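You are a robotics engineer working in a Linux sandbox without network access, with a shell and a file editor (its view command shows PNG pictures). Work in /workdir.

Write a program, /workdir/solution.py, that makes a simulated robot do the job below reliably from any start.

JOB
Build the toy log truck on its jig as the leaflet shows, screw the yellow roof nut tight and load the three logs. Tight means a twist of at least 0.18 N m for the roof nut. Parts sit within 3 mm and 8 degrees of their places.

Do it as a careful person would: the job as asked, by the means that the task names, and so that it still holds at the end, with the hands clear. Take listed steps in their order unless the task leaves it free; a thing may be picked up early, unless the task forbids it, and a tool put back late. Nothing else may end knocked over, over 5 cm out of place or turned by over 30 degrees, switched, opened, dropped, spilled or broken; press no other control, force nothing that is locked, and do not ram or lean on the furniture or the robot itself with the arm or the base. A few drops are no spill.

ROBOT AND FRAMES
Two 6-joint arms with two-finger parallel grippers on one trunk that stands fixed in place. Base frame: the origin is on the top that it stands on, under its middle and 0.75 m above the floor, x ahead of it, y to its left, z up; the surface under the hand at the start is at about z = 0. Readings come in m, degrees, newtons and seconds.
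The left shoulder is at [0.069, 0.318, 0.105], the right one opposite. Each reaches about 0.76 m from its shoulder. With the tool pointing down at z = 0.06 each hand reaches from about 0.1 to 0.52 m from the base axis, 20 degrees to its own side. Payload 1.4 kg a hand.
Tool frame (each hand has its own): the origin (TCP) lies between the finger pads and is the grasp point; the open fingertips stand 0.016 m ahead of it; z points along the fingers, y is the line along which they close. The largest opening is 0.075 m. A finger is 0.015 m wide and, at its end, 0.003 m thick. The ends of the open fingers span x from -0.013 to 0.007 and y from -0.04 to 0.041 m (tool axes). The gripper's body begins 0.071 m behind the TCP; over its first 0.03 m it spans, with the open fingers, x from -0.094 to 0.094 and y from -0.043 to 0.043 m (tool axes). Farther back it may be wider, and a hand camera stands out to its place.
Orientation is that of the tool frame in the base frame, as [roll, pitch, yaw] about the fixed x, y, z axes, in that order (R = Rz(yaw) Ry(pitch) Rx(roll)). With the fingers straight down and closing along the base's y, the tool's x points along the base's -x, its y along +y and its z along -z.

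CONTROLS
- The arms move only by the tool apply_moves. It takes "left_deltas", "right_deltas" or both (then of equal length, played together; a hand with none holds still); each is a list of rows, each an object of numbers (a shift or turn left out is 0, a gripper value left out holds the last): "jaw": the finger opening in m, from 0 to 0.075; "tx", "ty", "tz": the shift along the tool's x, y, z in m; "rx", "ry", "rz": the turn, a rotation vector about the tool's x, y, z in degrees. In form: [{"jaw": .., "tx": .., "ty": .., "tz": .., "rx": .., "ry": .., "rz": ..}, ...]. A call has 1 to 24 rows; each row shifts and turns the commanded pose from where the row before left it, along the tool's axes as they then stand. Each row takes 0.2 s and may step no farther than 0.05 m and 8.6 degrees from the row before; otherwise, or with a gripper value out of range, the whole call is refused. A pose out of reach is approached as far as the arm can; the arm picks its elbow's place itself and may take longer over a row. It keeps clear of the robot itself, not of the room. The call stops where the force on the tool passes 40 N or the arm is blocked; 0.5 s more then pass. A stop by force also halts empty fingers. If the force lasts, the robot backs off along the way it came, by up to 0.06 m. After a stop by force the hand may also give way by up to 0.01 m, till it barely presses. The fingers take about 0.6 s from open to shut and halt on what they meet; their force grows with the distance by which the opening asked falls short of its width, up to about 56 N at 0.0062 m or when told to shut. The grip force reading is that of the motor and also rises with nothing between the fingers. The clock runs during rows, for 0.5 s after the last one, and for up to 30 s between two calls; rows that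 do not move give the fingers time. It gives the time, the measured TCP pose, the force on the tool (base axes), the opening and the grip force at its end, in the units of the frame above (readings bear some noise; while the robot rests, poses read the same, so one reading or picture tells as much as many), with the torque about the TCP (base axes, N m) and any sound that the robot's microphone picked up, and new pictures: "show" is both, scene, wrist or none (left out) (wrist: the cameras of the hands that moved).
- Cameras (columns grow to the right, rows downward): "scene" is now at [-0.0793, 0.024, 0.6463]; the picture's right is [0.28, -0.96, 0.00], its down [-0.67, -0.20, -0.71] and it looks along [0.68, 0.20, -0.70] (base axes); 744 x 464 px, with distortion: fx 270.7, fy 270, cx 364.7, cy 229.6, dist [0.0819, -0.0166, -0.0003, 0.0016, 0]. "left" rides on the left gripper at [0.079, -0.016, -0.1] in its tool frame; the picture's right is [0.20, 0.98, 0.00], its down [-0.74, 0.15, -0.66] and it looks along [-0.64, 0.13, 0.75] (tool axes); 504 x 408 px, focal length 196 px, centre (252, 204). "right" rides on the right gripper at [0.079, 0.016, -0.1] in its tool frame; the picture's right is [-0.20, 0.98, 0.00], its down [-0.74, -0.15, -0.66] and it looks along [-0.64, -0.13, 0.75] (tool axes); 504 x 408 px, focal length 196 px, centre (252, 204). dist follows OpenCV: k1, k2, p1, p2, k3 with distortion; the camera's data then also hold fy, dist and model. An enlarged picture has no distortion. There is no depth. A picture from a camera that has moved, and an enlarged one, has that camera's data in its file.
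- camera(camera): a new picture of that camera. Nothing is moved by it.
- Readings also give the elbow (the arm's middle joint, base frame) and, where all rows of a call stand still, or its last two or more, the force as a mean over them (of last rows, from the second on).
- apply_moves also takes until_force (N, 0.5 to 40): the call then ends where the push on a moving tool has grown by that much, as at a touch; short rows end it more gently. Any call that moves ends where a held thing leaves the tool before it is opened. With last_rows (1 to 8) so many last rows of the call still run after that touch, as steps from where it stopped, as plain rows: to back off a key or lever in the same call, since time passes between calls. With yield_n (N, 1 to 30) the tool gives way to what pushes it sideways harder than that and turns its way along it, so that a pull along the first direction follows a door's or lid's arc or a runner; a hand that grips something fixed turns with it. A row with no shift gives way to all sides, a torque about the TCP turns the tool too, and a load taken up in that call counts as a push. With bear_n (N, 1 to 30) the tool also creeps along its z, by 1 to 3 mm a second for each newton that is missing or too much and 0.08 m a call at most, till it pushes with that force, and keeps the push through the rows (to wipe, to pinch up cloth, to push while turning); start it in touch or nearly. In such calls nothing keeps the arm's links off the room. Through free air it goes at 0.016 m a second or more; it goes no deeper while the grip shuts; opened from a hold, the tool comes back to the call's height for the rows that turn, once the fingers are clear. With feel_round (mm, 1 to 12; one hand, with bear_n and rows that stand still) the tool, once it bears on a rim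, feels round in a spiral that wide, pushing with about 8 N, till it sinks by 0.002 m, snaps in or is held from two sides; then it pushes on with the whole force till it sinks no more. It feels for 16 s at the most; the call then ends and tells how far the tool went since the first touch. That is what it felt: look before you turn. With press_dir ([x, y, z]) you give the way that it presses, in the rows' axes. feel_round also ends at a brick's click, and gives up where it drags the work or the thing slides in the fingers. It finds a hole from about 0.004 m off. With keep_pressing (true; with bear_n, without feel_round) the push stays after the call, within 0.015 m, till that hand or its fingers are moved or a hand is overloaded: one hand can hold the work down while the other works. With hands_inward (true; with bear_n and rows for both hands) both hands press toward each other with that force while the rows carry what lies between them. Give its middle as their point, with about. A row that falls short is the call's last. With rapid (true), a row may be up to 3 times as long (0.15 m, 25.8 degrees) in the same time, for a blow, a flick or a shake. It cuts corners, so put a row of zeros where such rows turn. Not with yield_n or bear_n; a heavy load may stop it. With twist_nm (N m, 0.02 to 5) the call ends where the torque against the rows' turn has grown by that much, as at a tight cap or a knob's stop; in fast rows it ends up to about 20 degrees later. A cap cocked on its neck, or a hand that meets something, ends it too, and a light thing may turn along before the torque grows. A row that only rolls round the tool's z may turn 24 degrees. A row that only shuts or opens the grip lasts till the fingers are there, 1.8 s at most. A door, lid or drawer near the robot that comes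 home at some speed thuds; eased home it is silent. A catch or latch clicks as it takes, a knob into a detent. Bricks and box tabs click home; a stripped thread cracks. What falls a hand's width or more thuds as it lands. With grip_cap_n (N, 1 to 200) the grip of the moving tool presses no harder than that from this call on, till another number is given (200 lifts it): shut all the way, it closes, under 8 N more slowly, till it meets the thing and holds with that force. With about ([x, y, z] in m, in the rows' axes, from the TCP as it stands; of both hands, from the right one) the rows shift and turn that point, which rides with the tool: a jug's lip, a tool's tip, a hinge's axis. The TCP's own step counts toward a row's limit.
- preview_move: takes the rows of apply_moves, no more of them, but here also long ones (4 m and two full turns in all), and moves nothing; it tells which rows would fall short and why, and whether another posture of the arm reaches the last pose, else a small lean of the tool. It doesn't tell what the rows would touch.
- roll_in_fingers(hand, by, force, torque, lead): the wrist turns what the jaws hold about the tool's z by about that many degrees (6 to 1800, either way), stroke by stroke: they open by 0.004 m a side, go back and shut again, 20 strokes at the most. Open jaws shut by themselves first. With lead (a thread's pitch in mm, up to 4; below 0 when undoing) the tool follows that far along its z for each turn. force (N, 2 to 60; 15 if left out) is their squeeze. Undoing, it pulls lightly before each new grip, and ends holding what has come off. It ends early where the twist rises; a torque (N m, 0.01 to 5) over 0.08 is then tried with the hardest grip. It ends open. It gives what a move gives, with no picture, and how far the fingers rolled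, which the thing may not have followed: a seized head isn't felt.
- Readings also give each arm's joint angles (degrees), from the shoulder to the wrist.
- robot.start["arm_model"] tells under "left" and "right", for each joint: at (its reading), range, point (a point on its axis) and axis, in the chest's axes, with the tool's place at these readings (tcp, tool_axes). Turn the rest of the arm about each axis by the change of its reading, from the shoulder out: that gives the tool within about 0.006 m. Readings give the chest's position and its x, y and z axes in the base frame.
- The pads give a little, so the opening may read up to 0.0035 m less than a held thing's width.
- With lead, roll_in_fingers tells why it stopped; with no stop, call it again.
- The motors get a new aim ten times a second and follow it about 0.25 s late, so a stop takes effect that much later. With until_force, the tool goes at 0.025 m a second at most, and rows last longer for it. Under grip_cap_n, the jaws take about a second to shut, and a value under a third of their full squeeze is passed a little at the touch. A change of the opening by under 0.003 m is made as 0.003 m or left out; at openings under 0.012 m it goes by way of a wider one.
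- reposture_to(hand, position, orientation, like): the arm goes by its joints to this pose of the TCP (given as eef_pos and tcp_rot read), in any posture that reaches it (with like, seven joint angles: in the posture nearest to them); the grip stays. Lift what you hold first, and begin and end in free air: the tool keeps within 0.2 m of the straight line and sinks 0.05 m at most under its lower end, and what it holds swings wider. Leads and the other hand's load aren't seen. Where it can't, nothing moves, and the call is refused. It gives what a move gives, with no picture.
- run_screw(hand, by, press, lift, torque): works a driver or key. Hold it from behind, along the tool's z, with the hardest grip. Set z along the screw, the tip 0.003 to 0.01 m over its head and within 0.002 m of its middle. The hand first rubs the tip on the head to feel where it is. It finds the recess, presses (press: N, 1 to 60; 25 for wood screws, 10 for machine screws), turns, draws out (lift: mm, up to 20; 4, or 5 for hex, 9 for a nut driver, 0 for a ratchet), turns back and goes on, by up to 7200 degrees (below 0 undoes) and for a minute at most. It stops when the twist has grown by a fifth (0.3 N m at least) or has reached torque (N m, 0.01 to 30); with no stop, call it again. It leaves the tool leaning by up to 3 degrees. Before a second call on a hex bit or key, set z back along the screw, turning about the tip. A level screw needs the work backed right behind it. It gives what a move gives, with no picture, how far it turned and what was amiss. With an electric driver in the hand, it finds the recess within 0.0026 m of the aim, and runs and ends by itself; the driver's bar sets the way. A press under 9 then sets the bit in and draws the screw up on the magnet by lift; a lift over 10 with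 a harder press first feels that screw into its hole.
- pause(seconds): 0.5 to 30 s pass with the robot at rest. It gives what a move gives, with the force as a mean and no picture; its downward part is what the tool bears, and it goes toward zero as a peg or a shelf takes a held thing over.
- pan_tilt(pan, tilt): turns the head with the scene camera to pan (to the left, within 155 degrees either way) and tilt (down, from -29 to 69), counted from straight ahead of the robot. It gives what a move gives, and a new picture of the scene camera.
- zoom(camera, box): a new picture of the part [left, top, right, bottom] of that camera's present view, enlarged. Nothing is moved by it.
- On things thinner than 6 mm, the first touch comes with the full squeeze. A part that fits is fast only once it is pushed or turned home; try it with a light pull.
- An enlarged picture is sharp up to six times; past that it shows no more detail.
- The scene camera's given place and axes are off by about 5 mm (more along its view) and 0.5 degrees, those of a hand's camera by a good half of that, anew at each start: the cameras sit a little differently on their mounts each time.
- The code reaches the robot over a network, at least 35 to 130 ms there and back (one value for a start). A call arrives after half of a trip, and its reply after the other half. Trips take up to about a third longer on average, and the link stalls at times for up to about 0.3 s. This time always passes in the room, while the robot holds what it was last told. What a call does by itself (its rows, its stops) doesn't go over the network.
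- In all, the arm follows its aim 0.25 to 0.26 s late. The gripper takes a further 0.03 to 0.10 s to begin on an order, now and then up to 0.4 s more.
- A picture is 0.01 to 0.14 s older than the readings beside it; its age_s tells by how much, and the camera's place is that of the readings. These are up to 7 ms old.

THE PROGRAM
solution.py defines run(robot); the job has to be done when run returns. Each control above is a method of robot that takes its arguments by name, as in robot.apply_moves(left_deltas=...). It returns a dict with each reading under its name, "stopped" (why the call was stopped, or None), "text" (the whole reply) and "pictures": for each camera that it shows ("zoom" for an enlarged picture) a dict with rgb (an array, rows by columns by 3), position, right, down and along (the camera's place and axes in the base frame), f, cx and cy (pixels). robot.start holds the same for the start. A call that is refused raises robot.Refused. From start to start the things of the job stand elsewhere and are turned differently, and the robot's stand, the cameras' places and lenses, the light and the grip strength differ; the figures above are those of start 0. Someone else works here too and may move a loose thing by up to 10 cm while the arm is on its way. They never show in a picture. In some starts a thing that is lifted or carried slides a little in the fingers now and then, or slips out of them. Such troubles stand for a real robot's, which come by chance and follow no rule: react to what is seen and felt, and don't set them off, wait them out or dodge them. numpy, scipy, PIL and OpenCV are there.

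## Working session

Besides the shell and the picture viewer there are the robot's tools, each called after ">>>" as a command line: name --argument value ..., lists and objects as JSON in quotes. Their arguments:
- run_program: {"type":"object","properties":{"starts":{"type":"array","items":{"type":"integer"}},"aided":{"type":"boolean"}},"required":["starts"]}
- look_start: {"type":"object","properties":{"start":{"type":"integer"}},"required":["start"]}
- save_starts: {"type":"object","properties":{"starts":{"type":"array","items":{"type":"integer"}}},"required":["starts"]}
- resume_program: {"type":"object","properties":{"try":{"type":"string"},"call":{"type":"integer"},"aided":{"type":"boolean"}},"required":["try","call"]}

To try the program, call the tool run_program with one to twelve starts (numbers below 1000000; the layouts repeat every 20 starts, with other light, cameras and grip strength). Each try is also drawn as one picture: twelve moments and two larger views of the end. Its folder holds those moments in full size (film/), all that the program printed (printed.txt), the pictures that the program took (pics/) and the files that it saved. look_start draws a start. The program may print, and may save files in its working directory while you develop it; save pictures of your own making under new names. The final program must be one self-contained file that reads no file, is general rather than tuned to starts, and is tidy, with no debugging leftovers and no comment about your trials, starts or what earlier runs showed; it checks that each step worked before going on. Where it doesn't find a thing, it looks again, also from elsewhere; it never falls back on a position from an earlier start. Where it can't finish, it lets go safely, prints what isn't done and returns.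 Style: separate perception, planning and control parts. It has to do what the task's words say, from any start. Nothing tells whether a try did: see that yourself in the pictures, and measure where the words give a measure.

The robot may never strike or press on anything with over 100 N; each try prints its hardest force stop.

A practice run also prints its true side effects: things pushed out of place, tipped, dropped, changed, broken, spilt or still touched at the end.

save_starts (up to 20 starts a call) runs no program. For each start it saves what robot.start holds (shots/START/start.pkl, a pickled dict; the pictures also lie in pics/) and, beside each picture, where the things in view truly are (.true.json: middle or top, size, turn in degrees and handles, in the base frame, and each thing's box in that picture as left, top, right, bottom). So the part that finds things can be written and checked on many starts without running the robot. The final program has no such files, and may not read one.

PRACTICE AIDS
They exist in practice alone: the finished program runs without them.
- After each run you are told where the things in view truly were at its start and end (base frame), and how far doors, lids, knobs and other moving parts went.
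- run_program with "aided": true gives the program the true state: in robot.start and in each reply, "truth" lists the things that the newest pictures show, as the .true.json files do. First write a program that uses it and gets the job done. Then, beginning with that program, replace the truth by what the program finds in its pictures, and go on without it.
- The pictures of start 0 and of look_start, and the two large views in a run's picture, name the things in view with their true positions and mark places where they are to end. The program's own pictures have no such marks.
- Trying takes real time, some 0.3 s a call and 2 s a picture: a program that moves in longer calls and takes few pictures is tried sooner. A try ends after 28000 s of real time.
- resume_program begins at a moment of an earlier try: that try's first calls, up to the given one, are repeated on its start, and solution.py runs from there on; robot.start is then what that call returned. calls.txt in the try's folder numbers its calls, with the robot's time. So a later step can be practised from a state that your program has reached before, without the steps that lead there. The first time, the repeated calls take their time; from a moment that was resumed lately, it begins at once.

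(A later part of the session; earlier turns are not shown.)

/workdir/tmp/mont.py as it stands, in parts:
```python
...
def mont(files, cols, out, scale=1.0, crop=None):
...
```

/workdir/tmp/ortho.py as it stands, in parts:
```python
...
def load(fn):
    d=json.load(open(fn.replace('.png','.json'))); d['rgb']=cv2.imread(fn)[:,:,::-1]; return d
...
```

```bash
cd /workdir && cat src/d_parts.py src/h_kinematics.py; cat solution.py
```

```text
# ======================================================================================================
# The kit: each part's x points to the truck's front and its z up; round parts lie along their z
# ======================================================================================================

MAT_TOP = 11 * MM
JIG_HEIGHT = 14 * MM
GROOVES = (-93.0, -33.0, 92.0)
POST_X, POST_TOP, PEG_X, PEG_TOP = 42.0, 109.0, 112.0, 48.0
CHASSIS_TOP, AXLE_HEIGHT = 18.0, 11.0
DECK_X, DECK_TOP = 1.0, 16.0
STAKE_HOLES = [(x, y) for x in (-21.0, -105.0) for y in (22.8, -22.8)]
HOOD_SOCKET_X, HOOD_HOLE_X, HOOD_TOP = 12.0, -7.8, 28.4
CAB_SHOULDER, ROOF_TOP, STACK_PEG = 52.0, 15.0, 12.0
HOLE, UNDERCUT = 4.3, 1.7


def chassis_shape():
    shape, sides = Shape(), (-28, 28)
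    ends = [-124] + [x + side * 4.33 for x in GROOVES for side in (-1, 1)] + [124]
    for span in zip(ends[::2], ends[1::2]):
        shape.solid(block(span, sides, (0, CHASSIS_TOP), 2), "brown")
    shape.solid(block((-123, 123), sides, (0, 7)), "brown", edges=False)
    for x in GROOVES:
        shape.marking(rectangle((x - 4.33, x + 4.33), sides, 7), Z, "brown")
    shape.solid(turned([(3.9, CHASSIS_TOP), (3.9, POST_TOP - 1.2), (2.7, POST_TOP)], POST_X), "steel")
    return shape.solid(block((PEG_X - 6, PEG_X + 6), (-6, 6), (CHASSIS_TOP, PEG_TOP), 1.6), "brown")


def deck_shape():
    shape = Shape().solid(block((-129, 129), (-30, 30), (UNDERCUT, DECK_TOP)), "wood")
    shape.marking(square(6.35, DECK_TOP, PEG_X - DECK_X), Z, "wood")
    for x, y in STAKE_HOLES + [(POST_X - DECK_X, 0)]:
        shape.marking(circle(HOLE, DECK_TOP, x, y), Z, "wood")
    return shape


def hood_shape():
    side = [(-29.1, 23, UNDERCUT), (29.1, 23, UNDERCUT), (29.1, 23, 20.2), (25.9, 23, 24.5), (-29.1, 23, 24.5),
            (-29.1, 19.6, HOOD_TOP), (22.9, 19.6, HOOD_TOP)]
    shape = Shape().solid([(x, way * y, z) for x, y, z in side for way in (-1, 1)], "green")
    shape.marking(circle(HOLE, HOOD_TOP, HOOD_HOLE_X), Z, "green")
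    front = [circle(3.5, 0, y, 12.5, 16) for y in (-16.6, 16.6)] + [rectangle((-11.1, 11.1), (4.5, 19.2), 0)]
    for patch in front:
        shape.marking([(29.3, y, z) for y, z, _ in patch], X, "green")
    return shape


def cab_shape():
    shape = Shape().solid(block((-27, 27), (-27, 27), (2, CAB_SHOULDER)), "green")
    shape.solid(block((-8.9, 8.9), (-8.9, 8.9), (CAB_SHOULDER, 64.1), 1.7), "wood")
    shape.marking(circle(HOLE, 64.1), Z, "wood")
    window = [(27.2, y, z) for y, z, _ in rectangle((-19.2, 19.2), (27.9, 46.4), 0)]
    for quarters in range(4):
        shape.marking(quarter_turn(window, quarters), quarter_turn(X, quarters), "green")
    return shape


def roof_shape():
    shape = Shape().solid(block((-28.8, 28.8), (-28.8, 28.8), (UNDERCUT, ROOF_TOP), 1.4), "orange")
    return shape.marking(square(9.35, ROOF_TOP), Z, "orange")


def nut_shape():
    return Shape().solid(turned([(14.5, 0), (14.5, 17.8)]), "yellow")


def stack_shape():
    shape = Shape().solid(turned([(2.3, 0), (3.9, 2), (3.9, STACK_PEG)]), "black")
    shape.solid(turned([(7, STACK_PEG), (7, 34)]), "black")
    return shape.solid(turned([(7, 34), (9.5, 40), (9.5, 44)]), "black")


def stake_shape():
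    return Shape().solid(turned([(2.5, 0), (3.95, 2.3), (3.95, 53.7), (2.5, 56)]), "red")


def log_shape():
    return Shape().solid(turned([(8, -62), (9, -61), (9, 61), (8, 62)]), "log")


def wheels_shape():
    shape = Shape().solid(turned([(3.95, -31.1), (3.95, 31.1)]), "wood")
    for way in (-1, 1):
        tyre = [(20.6, 31.1 * way), (23.9, 34.1 * way), (23.9, 43.1 * way), (20.6, 46.1 * way)]
        shape.solid(turned(tyre, corners=48), "black").marking(circle(13.1, 46.3 * way), way * Z, "black")
    return shape


def finger_points(opening, way, rings):
    """Corners of a finger's cross-sections, each (z, least x, most x, inner y, outer y)."""
    return [(x, way * (y + opening / MM / 2), z) for z, x0, x1, y0, y1 in rings for x in (x0, x1) for y in (y0, y1)]


FINGER = ((13.5, -2.7, 7.8, -0.4, 3.0), (-4.0, -20.5, 7.8, 0.45, 4.6), (-52.5, -61.1, 7.8, 2.8, 23.8))
FINGER_ENVELOPE = ((16, -7, 8, 0, 3.2), (-6, -28, 8, 0.5, 5.6), (-30, -54, 8, 1.6, 15), (-48, -94, 8, 2.5, 24),
                   (-78, -94, 10, 2.5, 25))


def finger_shape(opening):
    """The fingers as the hand camera sees them, in the tool frame."""
    shape = Shape()
    for way, first in itertools.product((-1, 1), range(len(FINGER) - 1)):
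        shape.solid(finger_points(opening, way, FINGER[first:first + 2]), "black")
    return shape


def hand_shape(opening):
    """The room that the whole hand takes, in the tool frame."""
    shape = Shape()
    for way, first in itertools.product((-1, 1), range(len(FINGER_ENVELOPE) - 1)):
        shape.solid(finger_points(opening, way, FINGER_ENVELOPE[first:first + 2]), "black")
    shape.solid(block((-94, 10), (-46, 46), (-92, -65)), "black")
    shape.solid(turned([(32, -92), (32, -200)], -44.5, corners=8), "black")
    shape.solid(block((-20, 70), (-21, 0), (-122, -96)), "black")
    return shape.solid(block((64, 98), (-30, -2), (-120, -84)), "black")


# ======================================================================================================
# Planning: the arm's model
# ======================================================================================================

def angle_about(axis, a, b):
    """The turn about an axis that brings a into line with b."""
    a, b = a - axis * (axis @ a), b - axis * (axis @ b)
    return np.arctan2(axis @ cross(a, b), a @ b)


class Kinematics:
    """Six joints: a turn about the upright, three parallel pitches, and two wrist axes that meet."""

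    def __init__(self, model, chest):
        self.used = [i for i, axis in enumerate(model["axis"]) if any(axis)]
        self.rest = np.array(model["at"])[self.used] * DEG
        self.limits = np.array(model["range"])[self.used] * DEG
        self.points = transform(chest, np.array(model["point"])[self.used])
        self.axes = unit(np.array(model["axis"])[self.used]) @ chest[:3, :3].T
        self.tool = chest @ frame(model["tcp"], Rotation.from_matrix(np.transpose(model["tool_axes"])).as_matrix())
        self.wrist = self.points[5] + self.axes[5] * (self.axes[5] @ (self.points[4] - self.points[5]))
        self.base = self.points[0]

    def joint_motion(self, joint, change):
        axes = rotation(self.axes[joint] * change)
        return frame(self.points[joint] - axes @ self.points[joint], axes)

    def links(self, joints):
        """How far each link has moved from where it lies in the model."""
        motions = [self.joint_motion(i, change) for i, change in enumerate(joints - self.rest)]
        return list(itertools.accumulate(motions, np.matmul))

    def forward(self, joints):
        return self.links(joints)[-1] @ self.tool

    def screws(self, joints):
        """A point on each joint's axis, and the axis."""
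        links = self.links(joints)
        points = np.array([transform(link, point) for link, point in zip(links, self.points)])
        return points, np.array([link[:3, :3] @ axis for link, axis in zip(links, self.axes)])

    def inverse(self, pose):
        """The joint angles with the elbow up, or None beyond the arm's length."""
        motion = pose @ inverse(self.tool)
        normal, bend, roll = self.axes[1], self.axes[4], self.axes[5]
        swing = angle_about(self.axes[0], self.wrist - self.base, transform(motion, self.wrist) - self.base)
        motion = self.joint_motion(0, -swing) @ motion
        aimed = motion[:3, :3] @ roll
        pitch = angle_about(normal, cross(normal, roll), cross(normal, aimed))
        pitched = rotation(normal * pitch)
        bent = angle_about(bend, roll, pitched.T @ aimed)
        rolled = angle_about(roll, bend, rotation(-bend * bent) @ pitched.T @ motion[:3, :3] @ bend)
        upper, lower = self.points[2] - self.points[1], self.points[3] - self.points[2]
        span = transform(motion, self.wrist) - pitched @ (self.wrist - self.points[3]) - self.points[1]
        cosine = (span @ span - upper @ upper - lower @ lower) / (2 * np.linalg.norm(upper) * np.linalg.norm(lower))
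        if abs(cosine) > 1:
            return None
        at_rest = angle_about(normal, upper, lower)
        elbow = np.sign(at_rest) * np.arccos(cosine) - at_rest
        shoulder = angle_about(normal, upper + rotation(normal * elbow) @ lower, span)
        joints = self.rest + [swing, shoulder, elbow, pitch - shoulder - elbow, bent, rolled]
        return (joints + np.pi) % (2 * np.pi) - np.pi

    def margin(self, joints):
        """The least angle left to a joint's end."""
        if joints is None:
            return -np.pi
        return min((joints - self.limits[:, 0]).min(), (self.limits[:, 1] - joints).min())


def tool_axes(facing, lean=0.0):
    """Fingers down, the camera looking along `facing`, and the fingers leaning that way by `lean`."""
    return rotation(Z * facing) @ rotation(-Y * lean) @ np.diag([-1.0, 1.0, -1.0])
import numpy as np, pickle, time, cv2
from scipy.spatial.transform import Rotation as Rot
np.set_printoptions(precision=4, suppress=True, linewidth=200)
def rpy(v): return Rot.from_euler('xyz', v, degrees=True).as_matrix()
def down(psi, pitch=0, roll=0):
    return Rot.from_euler('z',psi,degrees=True).as_matrix()@Rot.from_euler('y',pitch,degrees=True).as_matrix()@Rot.from_euler('x',roll,degrees=True).as_matrix()@np.diag([-1.,1,-1])
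class Arm:
    def __init__(s, robot, side='left'):
        s.r=robot; s.side=side; s.last=robot.start
        s.cp,s.cR=s.pose(); s.log=[]
    def pose(s):
        return np.array(s.last[s.side+'_eef_pos']), rpy(s.last[s.side+'_tcp_rot'])
    def rows(s,p,R,step=0.03,astep=7,jaw=None,nmin=1):
        rv=Rot.from_matrix(s.cR.T@R).as_rotvec(degrees=True)
        n=max(nmin,int(np.ceil(max(np.linalg.norm(p-s.cp)/step,np.linalg.norm(rv)/astep))))
        out=[];Rc=s.cR
        for i in range(n):
            d=Rc.T@(p-s.cp)/n
            row=dict(tx=d[0],ty=d[1],tz=d[2],rx=rv[0]/n,ry=rv[1]/n,rz=rv[2]/n)
            row={k:float(v) for k,v in row.items()}
            if jaw is not None: row['jaw']=jaw
            out.append(row); Rc=Rc@Rot.from_rotvec(rv/n,degrees=True).as_matrix()
        s.cp=np.array(p,float); s.cR=R
        return out
    def go(s,p,R=None,pr=True,step=0.03,jaw=None,**kw):
        R=s.cR if R is None else R
        rows=s.rows(np.array(p,float),R,step=step,jaw=jaw)
        for i in range(0,len(rows),24):
            s.last=s.r.apply_moves(**{s.side+'_deltas':rows[i:i+24]},**kw)
        if pr: s.rep()
        return s.last
    def rep(s,tag=''):
        p,R=s.pose()
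        print(tag,'t',s.last['time'],'cmd',s.cp,'err mm',np.round((p-s.cp)*1e3,1),'deg',np.round(Rot.from_matrix(R@s.cR.T).as_rotvec(degrees=True),1),'q',s.last[s.side+'_joint angles'],'F',s.last[s.side+'_force'],s.last['stopped'] or '')
class Kin:
    def __init__(s, m, chest):
        keep=[i for i,a in enumerate(m['axis']) if np.linalg.norm(a)>0.5]
        s.keep=keep
        s.q0=np.radians(np.array(m['at'])[keep]); s.lim=np.radians(np.array(m['range'])[keep])
        s.pt=np.array(m['point'])[keep]+chest; ax=np.array(m['axis'])[keep]; s.ax=ax/np.linalg.norm(ax,axis=1)[:,None]
        s.p0=np.array(m['tcp'])+chest; s.R0=Rot.from_matrix(np.array(m['tool_axes']).T).as_matrix()
    def fk(s,q,jac=False):
        R=np.eye(3);t=np.zeros(3);P=[];A=[]
        for i in range(6):
            P.append(R@s.pt[i]+t);A.append(R@s.ax[i])
            Ri=cv2.Rodrigues(s.ax[i]*(q[i]-s.q0[i]))[0]
            t=t+R@(s.pt[i]-Ri@s.pt[i]);R=R@Ri
        p=R@s.p0+t;R=R@s.R0
        if not jac: return p,R
        P=np.array(P);A=np.array(A)
        return p,R,np.vstack([np.cross(A,p-P).T,A.T])
    def ik(s,p,R,q):
        q=np.array(q,float)
        for i in range(60):
            pp,RR,J=s.fk(q,True)
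            e=np.r_[p-pp,cv2.Rodrigues(R@RR.T)[0].ravel()]
            if np.abs(e).max()<1e-5: return q
            W=np.array([1,1,1,.2,.2,.2]);J=J*W[:,None];e=e*W
            d=np.linalg.solve(J.T@J+1e-5*np.eye(6),J.T@e)
            q+=d*min(1,0.4/np.abs(d).max())
        return None
    def margin(s,q):
        return -999 if q is None else np.degrees(np.minimum(q-s.lim[:,0],s.lim[:,1]-q).min())
def qof(a):
    return np.radians(np.array(a.last[a.side+'_joint angles'])[[0,1,3,4,5,6]])
def jgo(a,k,p,R,jaw=None,pr=False):
    q0=k.ik(a.cp,a.cR,qof(a)); 
    seed=k.q0.copy(); seed[0]=k.ax[0][2]*np.arctan2(p[1]-k.pt[0][1],p[0]-k.pt[0][0]); seed[5]=0
    q1=k.ik(np.array(p,float),R,seed)
    if k.margin(q1)<1: print('unreachable',p,None if q1 is None else np.degrees(q1)); return False
    n=int(np.ceil(max(np.abs(q1-q0).max()/np.radians(4.5),1)))
    rows=[]
    for i in range(1,n+1):
        pp,RR=k.fk(q0+(q1-q0)*i/n); rows+=a.rows(pp,RR,step=0.045,astep=8,jaw=jaw)
    for i in range(0,len(rows),24):
        a.last=a.r.apply_moves(**{a.side+'_deltas':rows[i:i+24]})
        if a.last['stopped'] or 'out of reach' in a.last['text']: print(a.last['text'])
    if pr: a.rep()
    return True
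CAMT={'left':np.array([0.079,-0.016,-0.1]),'right':np.array([0.079,0.016,-0.1])}
def camR(side):
    sg=1 if side=='left' else -1
    M=np.array([[0.2*sg,0.98,0],[-0.74,0.15*sg,-0.66],[-0.64,0.13*sg,0.75]]).T
    return Rot.from_matrix(M).as_matrix()
def zoom_at(a,P,half,out,tag):
    p,R=a.pose(); c=p+R@CAMT[a.side]; X=(R@camR(a.side)).T@(np.array(P)-c)
    u=252+196.3*X[0]/X[2]; v=204+196.3*X[1]/X[2]; h=max(196.3*half/X[2],34); w=h*504/408
    u=np.clip(u,w,504-w); v=np.clip(v,h,408-h)
    z=a.r.zoom(camera=a.side,box=[int(u-w),int(v-h),int(u+w),int(v+h)])['pictures']['zoom']
    out.append((tag,z,{k:v for k,v in a.last.items() if k not in('pictures',)}))
def run(robot):
    a=Arm(robot); out=[]; k=Kin(robot.start['arm_model']['left'],np.array(robot.start['chest position']))
    def keep(tag,z): out.append((tag,z,{k:v for k,v in a.last.items() if k not in('pictures',)}))
    th=np.arctan2(a.cp[1]-0.3,a.cp[0]-0.06)
    a.go(a.cp+[0,0,0.03],pr=False)
    pol=lambda th,r,z: np.array([0.06+r*np.cos(th),0.3+r*np.sin(th),z])
    jgo(a,k,pol(th,0.34,0.2),down(np.degrees(th),-15))
    keep('wide',robot.camera(camera='left')['pictures']['left'])
    jgo(a,k,pol(np.radians(100),0.33,0.16),down(100,-10))
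    keep('f75',robot.zoom(camera='left',box=[126,130,378,334])['pictures']['zoom'])
    a.last=robot.apply_moves(left_deltas=[{'jaw':0.02}])
    keep('f20',robot.zoom(camera='left',box=[126,130,378,334])['pictures']['zoom'])
    r=robot.pan_tilt(pan=32,tilt=48); c=r['pictures']['scene']; keep('scene',c)
    keep('full',robot.zoom(camera='scene',box=[0,0,744,464])['pictures']['zoom'])
    def sview(tag,P):
        Xc=(np.array(P)-c['position'])@np.array([c['right'],c['down'],c['along']]).T
        uv=cv2.projectPoints(Xc,np.zeros(3),np.zeros(3),np.array([[c['f'],0,c['cx']],[0,c['fy'],c['cy']],[0,0,1]]),np.array(c['dist'],float))[0].reshape(-1,2)
        lo=np.maximum(uv.min(0),0);hi=np.minimum(uv.max(0),[744,464])
        keep(tag,robot.zoom(camera='scene',box=[int(lo[0]),int(lo[1]),int(hi[0]),int(hi[1])])['pictures']['zoom'])
    for x in(0.24,0.46):
        for y in(-0.04,0.32,0.68):
            sview('tile',[[x+dx,y+dy,z] for dx in(-.12,.12) for dy in(-.19,.19) for z in(0,.05)])
    sview('leaf',[[x,y,z] for x in(.5,.7) for y in(.3,.8) for z in(0,.25)])
    pickle.dump(out,open('views.pkl','wb'))
```

```bash
cd /workdir && rm -f tmp/ba.pkl tmp/groups.pkl && cat tmp/dev.py tmp/v.py tmp/mont.py; cat tmp/models0.py | head -30; cat shots/0/pics/*scene*.true.json | head -80
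```

```text
import sys,pickle,json,glob
sys.path.insert(0,'/workdir/tmp')
for f in ['a_geometry','b_shapes','c_edges']: exec(open(f'/workdir/src/{f}.py').read())
exec(open('/workdir/tmp/models0.py').read())
from mont import mont
np.set_printoptions(precision=4, suppress=True, linewidth=200)
def campose(z): return frame(z['position'],Rotation.from_matrix(np.array([z['right'],z['down'],z['along']]).T).as_matrix())
def P(x,y,z,yaw): return frame([x,y,z],rotation(Z*yaw*DEG))
def draw(view,items,scale=1,screens=True):
    im=cv2.resize((255*(view.rgb[:,:,::-1]/255)**0.75).astype('u1'),None,fx=scale,fy=scale,interpolation=cv2.INTER_CUBIC)
    for k,(s,p) in enumerate(items):
        if not len(s.pairs): continue
        sm=sample_edges(view,s,p,[it for j,it in enumerate(items) if j!=k] if screens else (),spacing=4/scale,most=3000)
        px=view.project(transform(p,sm.points))[0]
        for u,v in (px+.5)*scale: im[int(v),int(u)]=(255,0,255)
    return im
def orient_maps(view,blur):
    g=view.smooth; gx=cv2.Sobel(g,cv2.CV_32F,1,0)/4; gy=cv2.Sobel(g,cv2.CV_32F,0,1)/4
    lev=np.linalg.norm(g,axis=2)+60; maps=[]
    xx=(gx*gx).sum(2);yy=(gy*gy).sum(2);xy=(gx*gy).sum(2)
    for k in range(8):
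        c,s=np.cos(k*np.pi/8),np.sin(k*np.pi/8)
        e=np.sqrt(np.maximum((c*c-s*s*2)*xx+(s*s-2*c*c)*yy+6*c*s*xy,0))/lev
        m=np.minimum(e/0.15,1); m=cv2.GaussianBlur(m,(0,0),blur); maps.append(m)
    return np.array(maps)
def coarse(view,items,rng=22,rolls=np.arange(-6,6.1,1.5)):
    maps=orient_maps(view,1.2); best=(-1,)
    sms=[sample_edges(view,s,p,[it for j,it in enumerate(items) if j!=k],spacing=5,most=100) for k,(s,p) in enumerate(items)]
    pts=np.vstack([transform(p,sm.points) for sm,(s,p) in zip(sms,items)]); nr=np.vstack([sm.in_picture(view,p)[1] for sm,(s,p) in zip(sms,items) if len(sm.edge)])
    k=np.round(np.arctan2(nr[:,1],nr[:,0])/(np.pi/8)).astype(int)%8
    base=view.pose.copy(); loc=transform(inverse(base),pts)
    g=np.arange(-7,7.01,0.4)
    for rz in rolls:
      for rx in g:
        Rs=Rotation.from_rotvec(np.c_[np.full(len(g),rx),g,np.full(len(g),rz)]*DEG).as_matrix()
        l=np.einsum('ni,gij->gnj',loc,Rs); px=view.centre+view.focal*l[...,:2]/l[...,2:]
        ok=view.contains(px); pi=np.clip(np.round(px).astype(int),0,view.size-1)
        sc=(maps[k[None],pi[...,1],pi[...,0]]*ok).mean(1); j=sc.argmax()
        if sc[j]>best[0]: best=(sc[j],base@frame(axes=Rs[j]))
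    return best
def match(view,sm,pose,reach,sig):
    px,nr=sm.in_picture(view,pose)
    col,slope,st=edge_profiles(view,px,nr,reach)
    peak=(slope[:,1:-1]>=slope[:,:-2])&(slope[:,1:-1]>slope[:,2:])
    den=slope[:,:-2]-2*slope[:,1:-1]+slope[:,2:]
    off=np.arange(-reach+1,reach)+np.where(peak,0.5*(slope[:,:-2]-slope[:,2:])/np.minimum(den,-1e-6),0)
    s=st[:,1:-1]; s=peak*s**2/(s**2+0.05**2)
    sc=s*np.exp(-0.5*(off/sig)**2); j=sc.argmax(1); i=np.arange(len(j))
    return px,nr,off[i,j],sc[i,j]*s[i,j]
def dpix(view,Pw,nr):
    l=transform(inverse(view.pose),Pw); z=l[:,2:]
    g=np.c_[nr,-(nr*l[:,:2]).sum(1)/z[:,0]]*view.focal/z
    return g@view.pose[:3,:3].T
def fitcam(views,items,sched):
    for reach,sig in sched:
        H=np.diag([1/.01**2]*3+[1/.1**2]*3)*1.0; b=np.zeros(6)
        for v in views:
            for k,(s,p) in enumerate(items):
                if not len(s.pairs): continue
                sm=sample_edges(v,s,p,[it for j,it in enumerate(items) if j!=k],most=150)
                if len(sm.edge)<3: continue
                px,nr,off,w=match(v,sm,p,reach,sig); Pw=transform(p,sm.points); g=dpix(v,Pw,nr)
                J=-np.c_[g,np.cross(Pw-v.pose[:3,3],g)]; H+=J.T@(J*w[:,None]); b+=J.T@(w*off)
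        st=np.linalg.solve(H,b)
        new=nudged(views[0].pose,st)
        for v in views: v.pose=new
def bundle(groups,objs,BUILD,D,free,sched,dsig=3.0,verbose=True,most=150):
    """groups: dict(views,pose,prior=(pose,sig6),items=[(obj index, extra pose)], screens); objs: list of dict(name,pose,prior,sig)"""
    ng,no,nd=len(groups),len(objs),len(free); N=6*ng+6*no+nd; D0=dict(D)
    for reach,sig in sched:
        S={k:f(D) for k,f in BUILD.items()}; dS={k:[] for k in S}
        for j,key in enumerate(free):
            d=dict(D); d[key]+=0.01
            for k,f in BUILD.items():
                if key in KEYS[k]: dS[k].append((j,(f(d).points-S[k].points)/0.01))
        H=np.zeros((N,N)); b=np.zeros(N); rs=[]
        for gi,g in enumerate(groups):
            sl=slice(6*gi,6*gi+6); W=1/np.array(g['sig'])**2; H[sl,sl]+=np.diag(W); b[sl]+=W*difference(g['prior'],g['pose'])
            scr=[(s,g['pose']@p) for s,p in g.get('screens',[])]
            for v in g['views']:
                v.pose=g['pose']; its=getattr(v,'items',g['items'])
                items=[(S[objs[i]['name']],objs[i]['pose']@e) for i,e in its]
                for k,(s,p) in enumerate(items):
                    oi=its[k][0]
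                    c,dep=v.project(p[:3,3]); 
                    if dep>g.get('far',0.35) or not len(s.pairs): continue
                    sm=sample_edges(v,s,p,[it for j,it in enumerate(items) if j!=k]+scr,most=most)
                    if g.get('outline'): sm=sm.select(sm.outline&(sm.points[:,2]>-0.045))
                    if len(sm.edge)<3: continue
                    px,nr,off,w=match(v,sm,p,reach,sig); Pw=transform(p,sm.points); gr=dpix(v,Pw,nr)
                    rs.append(np.c_[off,w])
                    cols=[-gr,-np.cross(Pw-v.pose[:3,3],gr),gr,np.cross(Pw-objs[oi]['pose'][:3,3],gr)]; idx=list(range(6*gi,6*gi+6))+list(range(6*ng+6*oi,6*ng+6*oi+6))
                    for j,dp in dS[objs[oi]['name']]:
                        pr=s.pairs[sm.edge]; d3=(dp[pr[:,0]]*(1-sm.share[:,None])+dp[pr[:,1]]*sm.share[:,None])@p[:3,:3].T
                        cols.append((d3*gr).sum(1)[:,None]); idx.append(6*ng+6*no+j)
                    J=np.hstack(cols); w=w*0.3; H[np.ix_(idx,idx)]+=J.T@(J*w[:,None]); b[idx]+=J.T@(w*off)
        for oi,o in enumerate(objs):
            sl=slice(6*ng+6*oi,6*ng+6*oi+6); W=1/np.array(o['sig'])**2; H[sl,sl]+=np.diag(W); b[sl]+=W*difference(o['prior'],o['pose'])
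        for j,key in enumerate(free):
            H[-nd+j,-nd+j]+=1/dsig**2; b[-nd+j]+=(D0[key]-D[key])/dsig**2
        st=np.linalg.solve(H,b)
        for gi,g in enumerate(groups): g['pose']=nudged(g['pose'],st[6*gi:6*gi+6])
        for oi,o in enumerate(objs): o['pose']=nudged(o['pose'],st[6*ng+6*oi:6*ng+6*oi+6])
        for j,key in enumerate(free): D[key]+=float(st[-nd+j])
        rs=np.vstack(rs)
        if verbose: print(reach,sig,'rms',np.sqrt((rs[:,0]**2*rs[:,1]).sum()/rs[:,1].sum()).round(2),'w',rs[:,1].mean().round(3),flush=True)
    for g in groups:
        for v in g['views']: v.pose=g['pose']
    sd=np.sqrt(np.diag(np.linalg.inv(H)))[N-nd:]
    print(', '.join(f'{k}={D[k]:.2f}({s:.2f})' for k,s in zip(free,sd)))
class Spy(dict):
    def __getitem__(s,k): s.used.add(k); return dict.__getitem__(s,k)
def keys(BUILD,D):
    out={}
    for k,f in BUILD.items():
        s=Spy(D); s.used=set(); f(s); out[k]=s.used
    return out
def tool(last,side='left'): return frame(last[side+'_eef_pos'],Rotation.from_euler('xyz',last[side+'_tcp_rot'],degrees=True).as_matrix())
MOUNT=frame([0.079,-0.0163,-0.0999],Rotation.from_matrix([[0.2025,-0.7383,-0.6433],[0.9793,0.1525,0.1335],[0,-0.657,0.7539]]).as_matrix())
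def hand_shape(w):
    s=Shape()
    for sg in(-1,1):
        ring=lambda z,x0,x1,y0,t:[(x,sg*(y+w*500),z) for x in(x0,x1) for y in(y0,t)]
        a=ring(14,-4,10,-2,3.5);b=ring(-6,-22,10,-1,7);c=ring(-52,-64,10,1.5,26);e=ring(-80,-94,12,1,27)
        s.solid(a+b,'black',edges=False).solid(b+c,'black',edges=False).solid(c+e,'black',edges=False)
    s.solid(block((-94,10),(-47,47),(-100,-63)),'black',edges=False)
    return s
import pickle,sys,cv2
sys.path.insert(0,'/workdir/tmp')
from mont import mont
o=pickle.load(open(sys.argv[1],'rb'))
ims=[]
for i in sys.argv[4:]:
    t=o[int(i)]; im=t[1]['rgb'][:,:,::-1].copy(); cv2.putText(im,f'{i} {t[0]}',(3,14),0,0.5,(0,255,255),1); ims.append(im)
mont(ims,int(sys.argv[2]),'/workdir/tmp/m.png',float(sys.argv[3]))
import cv2, numpy as np, sys
def mont(files, cols, out, scale=1.0, crop=None):
    ims=[]
    for f in files:
        im=cv2.imread(f) if isinstance(f,str) else f
        if crop: im=im[crop[1]:crop[3],crop[0]:crop[2]]
        im=cv2.resize(im,None,fx=scale,fy=scale,interpolation=cv2.INTER_AREA if scale<1 else cv2.INTER_CUBIC)
        if isinstance(f,str): cv2.putText(im,'/'.join(f.split('/')[-3:])[-40:],(3,12),0,0.4,(0,255,255),1)
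        ims.append(im)
    h=max(i.shape[0] for i in ims); w=max(i.shape[1] for i in ims)
    rows=(len(ims)+cols-1)//cols
    M=np.zeros((rows*h,cols*w,3),np.uint8)
    for k,i in enumerate(ims):
        M[k//cols*h:k//cols*h+i.shape[0],k%cols*w:k%cols*w+i.shape[1]]=i
    cv2.imwrite(out,M)
if __name__=='__main__':
    mont(sys.argv[4:],int(sys.argv[1]),sys.argv[3],float(sys.argv[2]))
PAINTS=dict(mat=0,wood=0,brown=0,green=0,orange=0,red=0,yellow=0,black=0,steel=0,log=0,white=0)
D=dict(ch_h=19,ch_b=2,g0=-93.5,g1=-33.5,g2=93.5,gw=9,gd=11,post_x=40.5,post_r=4,post_c=1.2,post_t=14,peg_x=109.5,peg_h=6,peg_z=47,peg_b=2.5,ch_l=124,ch_w=28,post_z=109,
  sq_x=105,sq_h=6.6,dp_x=36,dp_r=4.6,s0=-110,s1=-22,sy=23,sr=4.6,dk_l=129,dk_w=30,dk_h=16,
  cab_w=27,cab_h=52,boss=9,boss_z=64,boss_b=3,cab_r=4.6,win_w=19,win_0=26,win_1=44,
  rf_w=29,rf_h=15,rf_b=2,rf_s=9.6,
  hd_l=29,hd_w=23,hd_h=28,hd_sz=22,hd_sy=17,hd_fz=20,hd_fx=20,hd_x=-11,hd_r=4.6,hd_y=0,lamp_y=16,lamp_z=12,lamp_r=3.5,gr_y=10,gr_0=6,gr_1=17,
  wh_r=24,wh_i=32,wh_o=46,wh_b=2.5,wh_c=2.5,ax_r=4,hub_r=13,
  st_r=4,st_b=1.5,st_c=1.5,st_l=56, lg_r=9,lg_l=62,lg_b=1,
  ex_p=4,ex_b=1.5,ex_pz=10,ex_r=7,ex_z=36,ex_t=9.5,ex_tz=40,ex_h=44,
  nt_r=14.6,nt_h=22)
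def chassis(d):
    s=Shape(); L=d['ch_l'];W=d['ch_w'];h=d['ch_h'];fl=h-d['gd']
    xs=[-L]+[d[g]+k*d['gw']/2 for g in('g0','g1','g2') for k in(-1,1)]+[L]
    for a,b in zip(xs[::2],xs[1::2]): s.solid(block((a,b),(-W,W),(0,h),d['ch_b']),'brown')
    s.solid(block((-L+1,L-1),(-W,W),(0,fl)),'brown',edges=False)
    for g in('g0','g1','g2'): s.marking(rectangle((d[g]-d['gw']/2,d[g]+d['gw']/2),(-W,W),fl),Z,'brown')
    r=d['post_r']; s.solid(turned([(r,h),(r,d['post_z']-d['post_c']),(r-d['post_c'],d['post_z'])],d['post_x']),'steel')
    p=d['peg_h']; s.solid(block((d['peg_x']-p,d['peg_x']+p),(-p,p),(h,d['peg_z']),d['peg_b']),'brown')
    return s
def deck(d):
    h=d['dk_h']; s=Shape().solid(block((-d['dk_l'],d['dk_l']),(-d['dk_w'],d['dk_w']),(0,h)),'wood')
    s.marking(square(d['sq_h'],h,d['sq_x']),Z,'wood').marking(circle(d['dp_r'],h,d['dp_x']),Z,'wood')
    for x in('s0','s1'):
        for y in(-1,1): s.marking(circle(d['sr'],h,d[x],y*d['sy']),Z,'wood')
    return s
def cab(d):
    w=d['cab_w'];b=d['boss']; s=Shape().solid(block((-w,w),(-w,w),(0,d['cab_h'])),'green').solid(block((-b,b),(-b,b),(d['cab_h'],d['boss_z']),d['boss_b']),'wood')
    s.marking(circle(d['cab_r'],d['boss_z']),Z,'wood')
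    for k in range(4): s.marking(quarter_turn([(w+.2,-d['win_w'],d['win_0']),(w+.2,d['win_w'],d['win_0']),(w+.2,d['win_w'],d['win_1']),(w+.2,-d['win_w'],d['win_1'])],k),quarter_turn(X,k),'green')
    return s
{"time_s": 0.0, "things": [{"name": "wheel set", "centre": [0.262, 0.529, 0.035], "size": [0.048, 0.048, 0.092], "yaw": -90.0, "tilt": 90, "foot_top_z": [0.01, 0.06], "box": [211, 253, 244, 289]}, {"name": "wheel set", "centre": [0.262, 0.614, 0.035], "size": [0.048, 0.048, 0.092], "yaw": -90.0, "tilt": 90, "foot_top_z": [0.01, 0.06], "box": [201, 247, 219, 261]}, {"name": "wheel set", "centre": [0.262, 0.699, 0.035], "size": [0.048, 0.048, 0.092], "yaw": -90.0, "tilt": 90, "foot_top_z": [0.01, 0.06]}, {"name": "truck deck", "centre": [0.377, 0.631, 0.019], "size": [0.258, 0.06, 0.016], "yaw": -90.0, "tilt": 0, "foot_top_z": [0.011, 0.027], "box": [194, 222, 266, 255]}, {"name": "truck cab", "centre": [0.482, 0.623, 0.043], "size": [0.054, 0.054, 0.064], "yaw": 61.0, "tilt": 0, "foot_top_z": [0.011, 0.075], "box": [230, 201, 257, 226]}, {"name": "truck hood", "centre": [0.449, 0.395, 0.025], "size": [0.058, 0.046, 0.028], "yaw": 136.0, "tilt": 0, "foot_top_z": [0.011, 0.039], "box": [291, 226, 314, 247]}, {"name": "cab roof", "centre": [0.472, 0.732, 0.019], "size": [0.058, 0.058, 0.015], "yaw": -90.0, "tilt": 0, "foot_top_z": [0.011, 0.026], "box": [203, 205, 229, 222]}, {"name": "exhaust stack", "centre": [0.44, 0.154, 0.033], "size": [0.019, 0.019, 0.044], "yaw": -134.0, "tilt": 0, "foot_top_z": [0.011, 0.055], "box": [371, 245, 377, 258]}, {"name": "load stake", "centre": [0.247, 0.08, 0.039], "size": [0.008, 0.008, 0.056], "yaw": -90.0, "tilt": 0, "foot_top_z": [0.011, 0.067], "box": [381, 309, 385, 321]}, {"name": "load stake", "centre": [0.297, 0.08, 0.039],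 "size": [0.008, 0.008, 0.056], "yaw": -90.0, "tilt": 0, "foot_top_z": [0.011, 0.067], "box": [386, 291, 390, 303]}, {"name": "load stake", "centre": [0.347, 0.08, 0.039], "size": [0.008, 0.008, 0.056], "yaw": -90.0, "tilt": 0, "foot_top_z": [0.011, 0.067], "box": [390, 275, 394, 287]}, {"name": "load stake", "centre": [0.397, 0.08, 0.039], "size": [0.008, 0.008, 0.056], "yaw": -90.0, "tilt": 0, "foot_top_z": [0.011, 0.067], "box": [394, 261, 398, 272]}, {"name": "toy log", "centre": [0.267, -0.032, 0.02], "size": [0.018, 0.018, 0.124], "yaw": -148.0, "tilt": 90, "foot_top_z": [0.011, 0.029], "box": [404, 314, 458, 337]}, {"name": "toy log", "centre": [0.337, -0.032, 0.02], "size": [0.018, 0.018, 0.124], "yaw": -148.0, "tilt": 90, "foot_top_z": [0.011, 0.029], "box": [409, 291, 459, 310]}, {"name": "toy log", "centre": [0.407, -0.032, 0.02], "size": [0.018, 0.018, 0.124], "yaw": -147.0, "tilt": 90, "foot_top_z": [0.011, 0.029], "box": [413, 271, 461, 288]}, {"name": "roof nut", "centre": [0.234, 0.382, 0.022], "size": [0.03, 0.03, 0.022], "yaw": -67.0, "tilt": 0, "foot_top_z": [0.011, 0.033], "box": [263, 288, 277, 301]}]}
```

```bash
cd /workdir && python tmp/v.py runs/007_start3/views.pkl 3 0.85 0 1 2 3 5 6 7 8 9 10 11 4
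```

```text
(no output)
```

View /workdir/tmp/m.png

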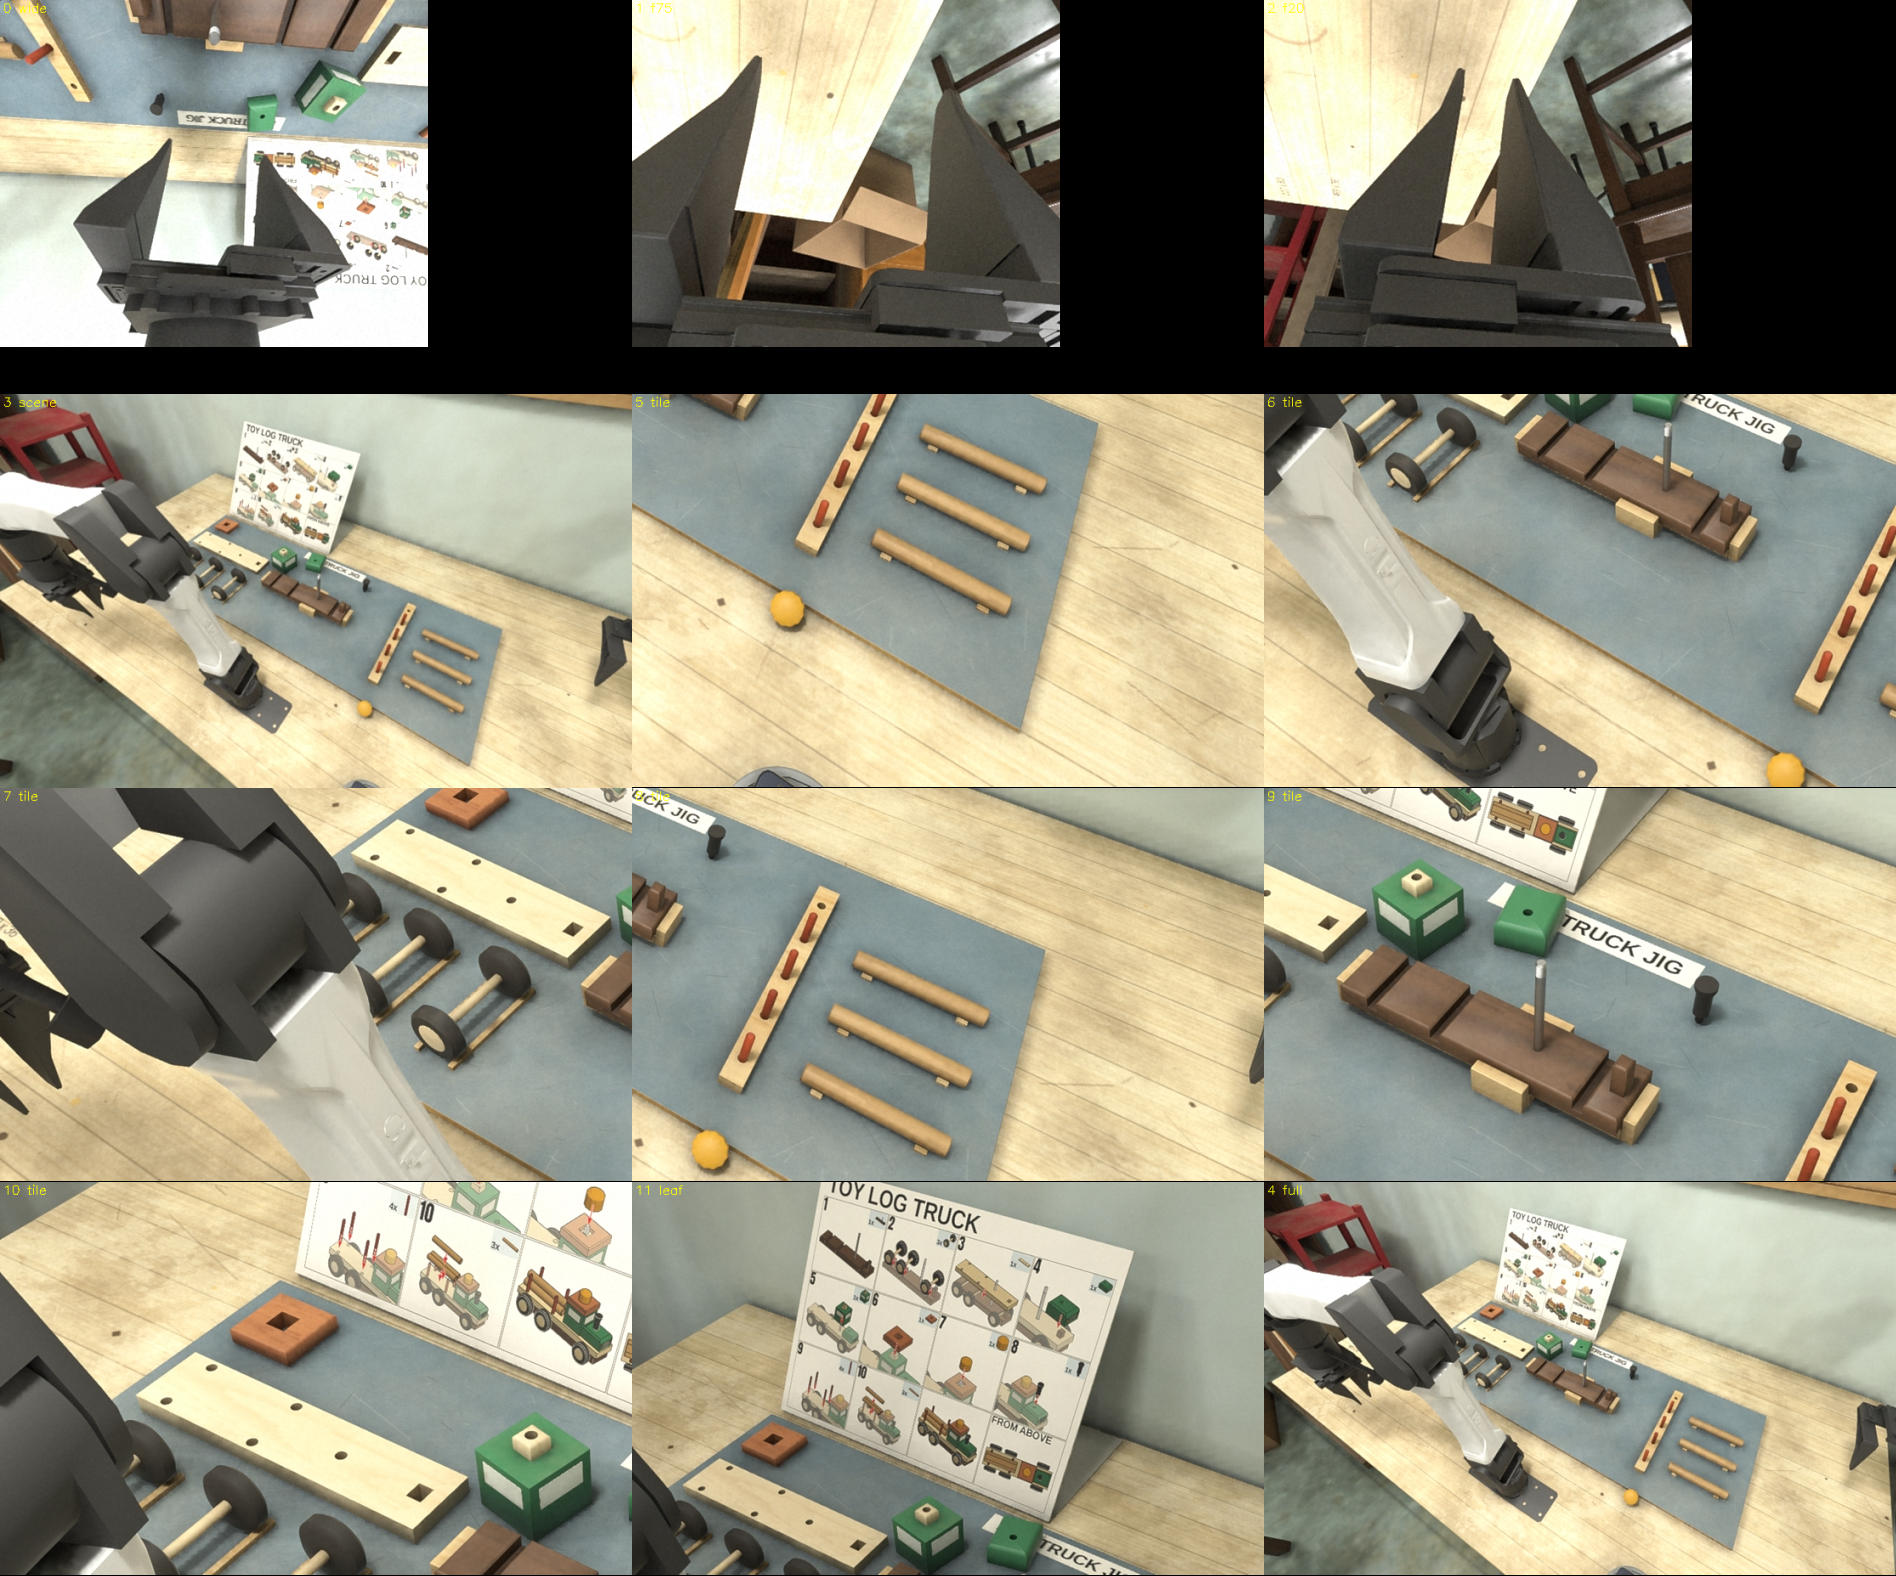

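```bash
cd /workdir && cat > tmp/t11.py <<'E'
import pickle,sys,cv2,numpy as np
sys.path.insert(0,'tmp')
from mont import mont
ims=[]
for s in range(20):
    st=pickle.load(open(f'shots/{s}/start.pkl','rb'))
    im=st['pictures']['scene']['rgb'][:,:,::-1]
    h=st['pictures']['left']['rgb'][:,:,::-1]
    a=cv2.resize(im[100:440,130:560],(354,280)); b=cv2.resize(h,(346,280))
    ims.append(np.hstack([a,b]))
mont(ims,4,'tmp/m.png',0.68)
E
python tmp/t11.py
```

```text
(no output)
```

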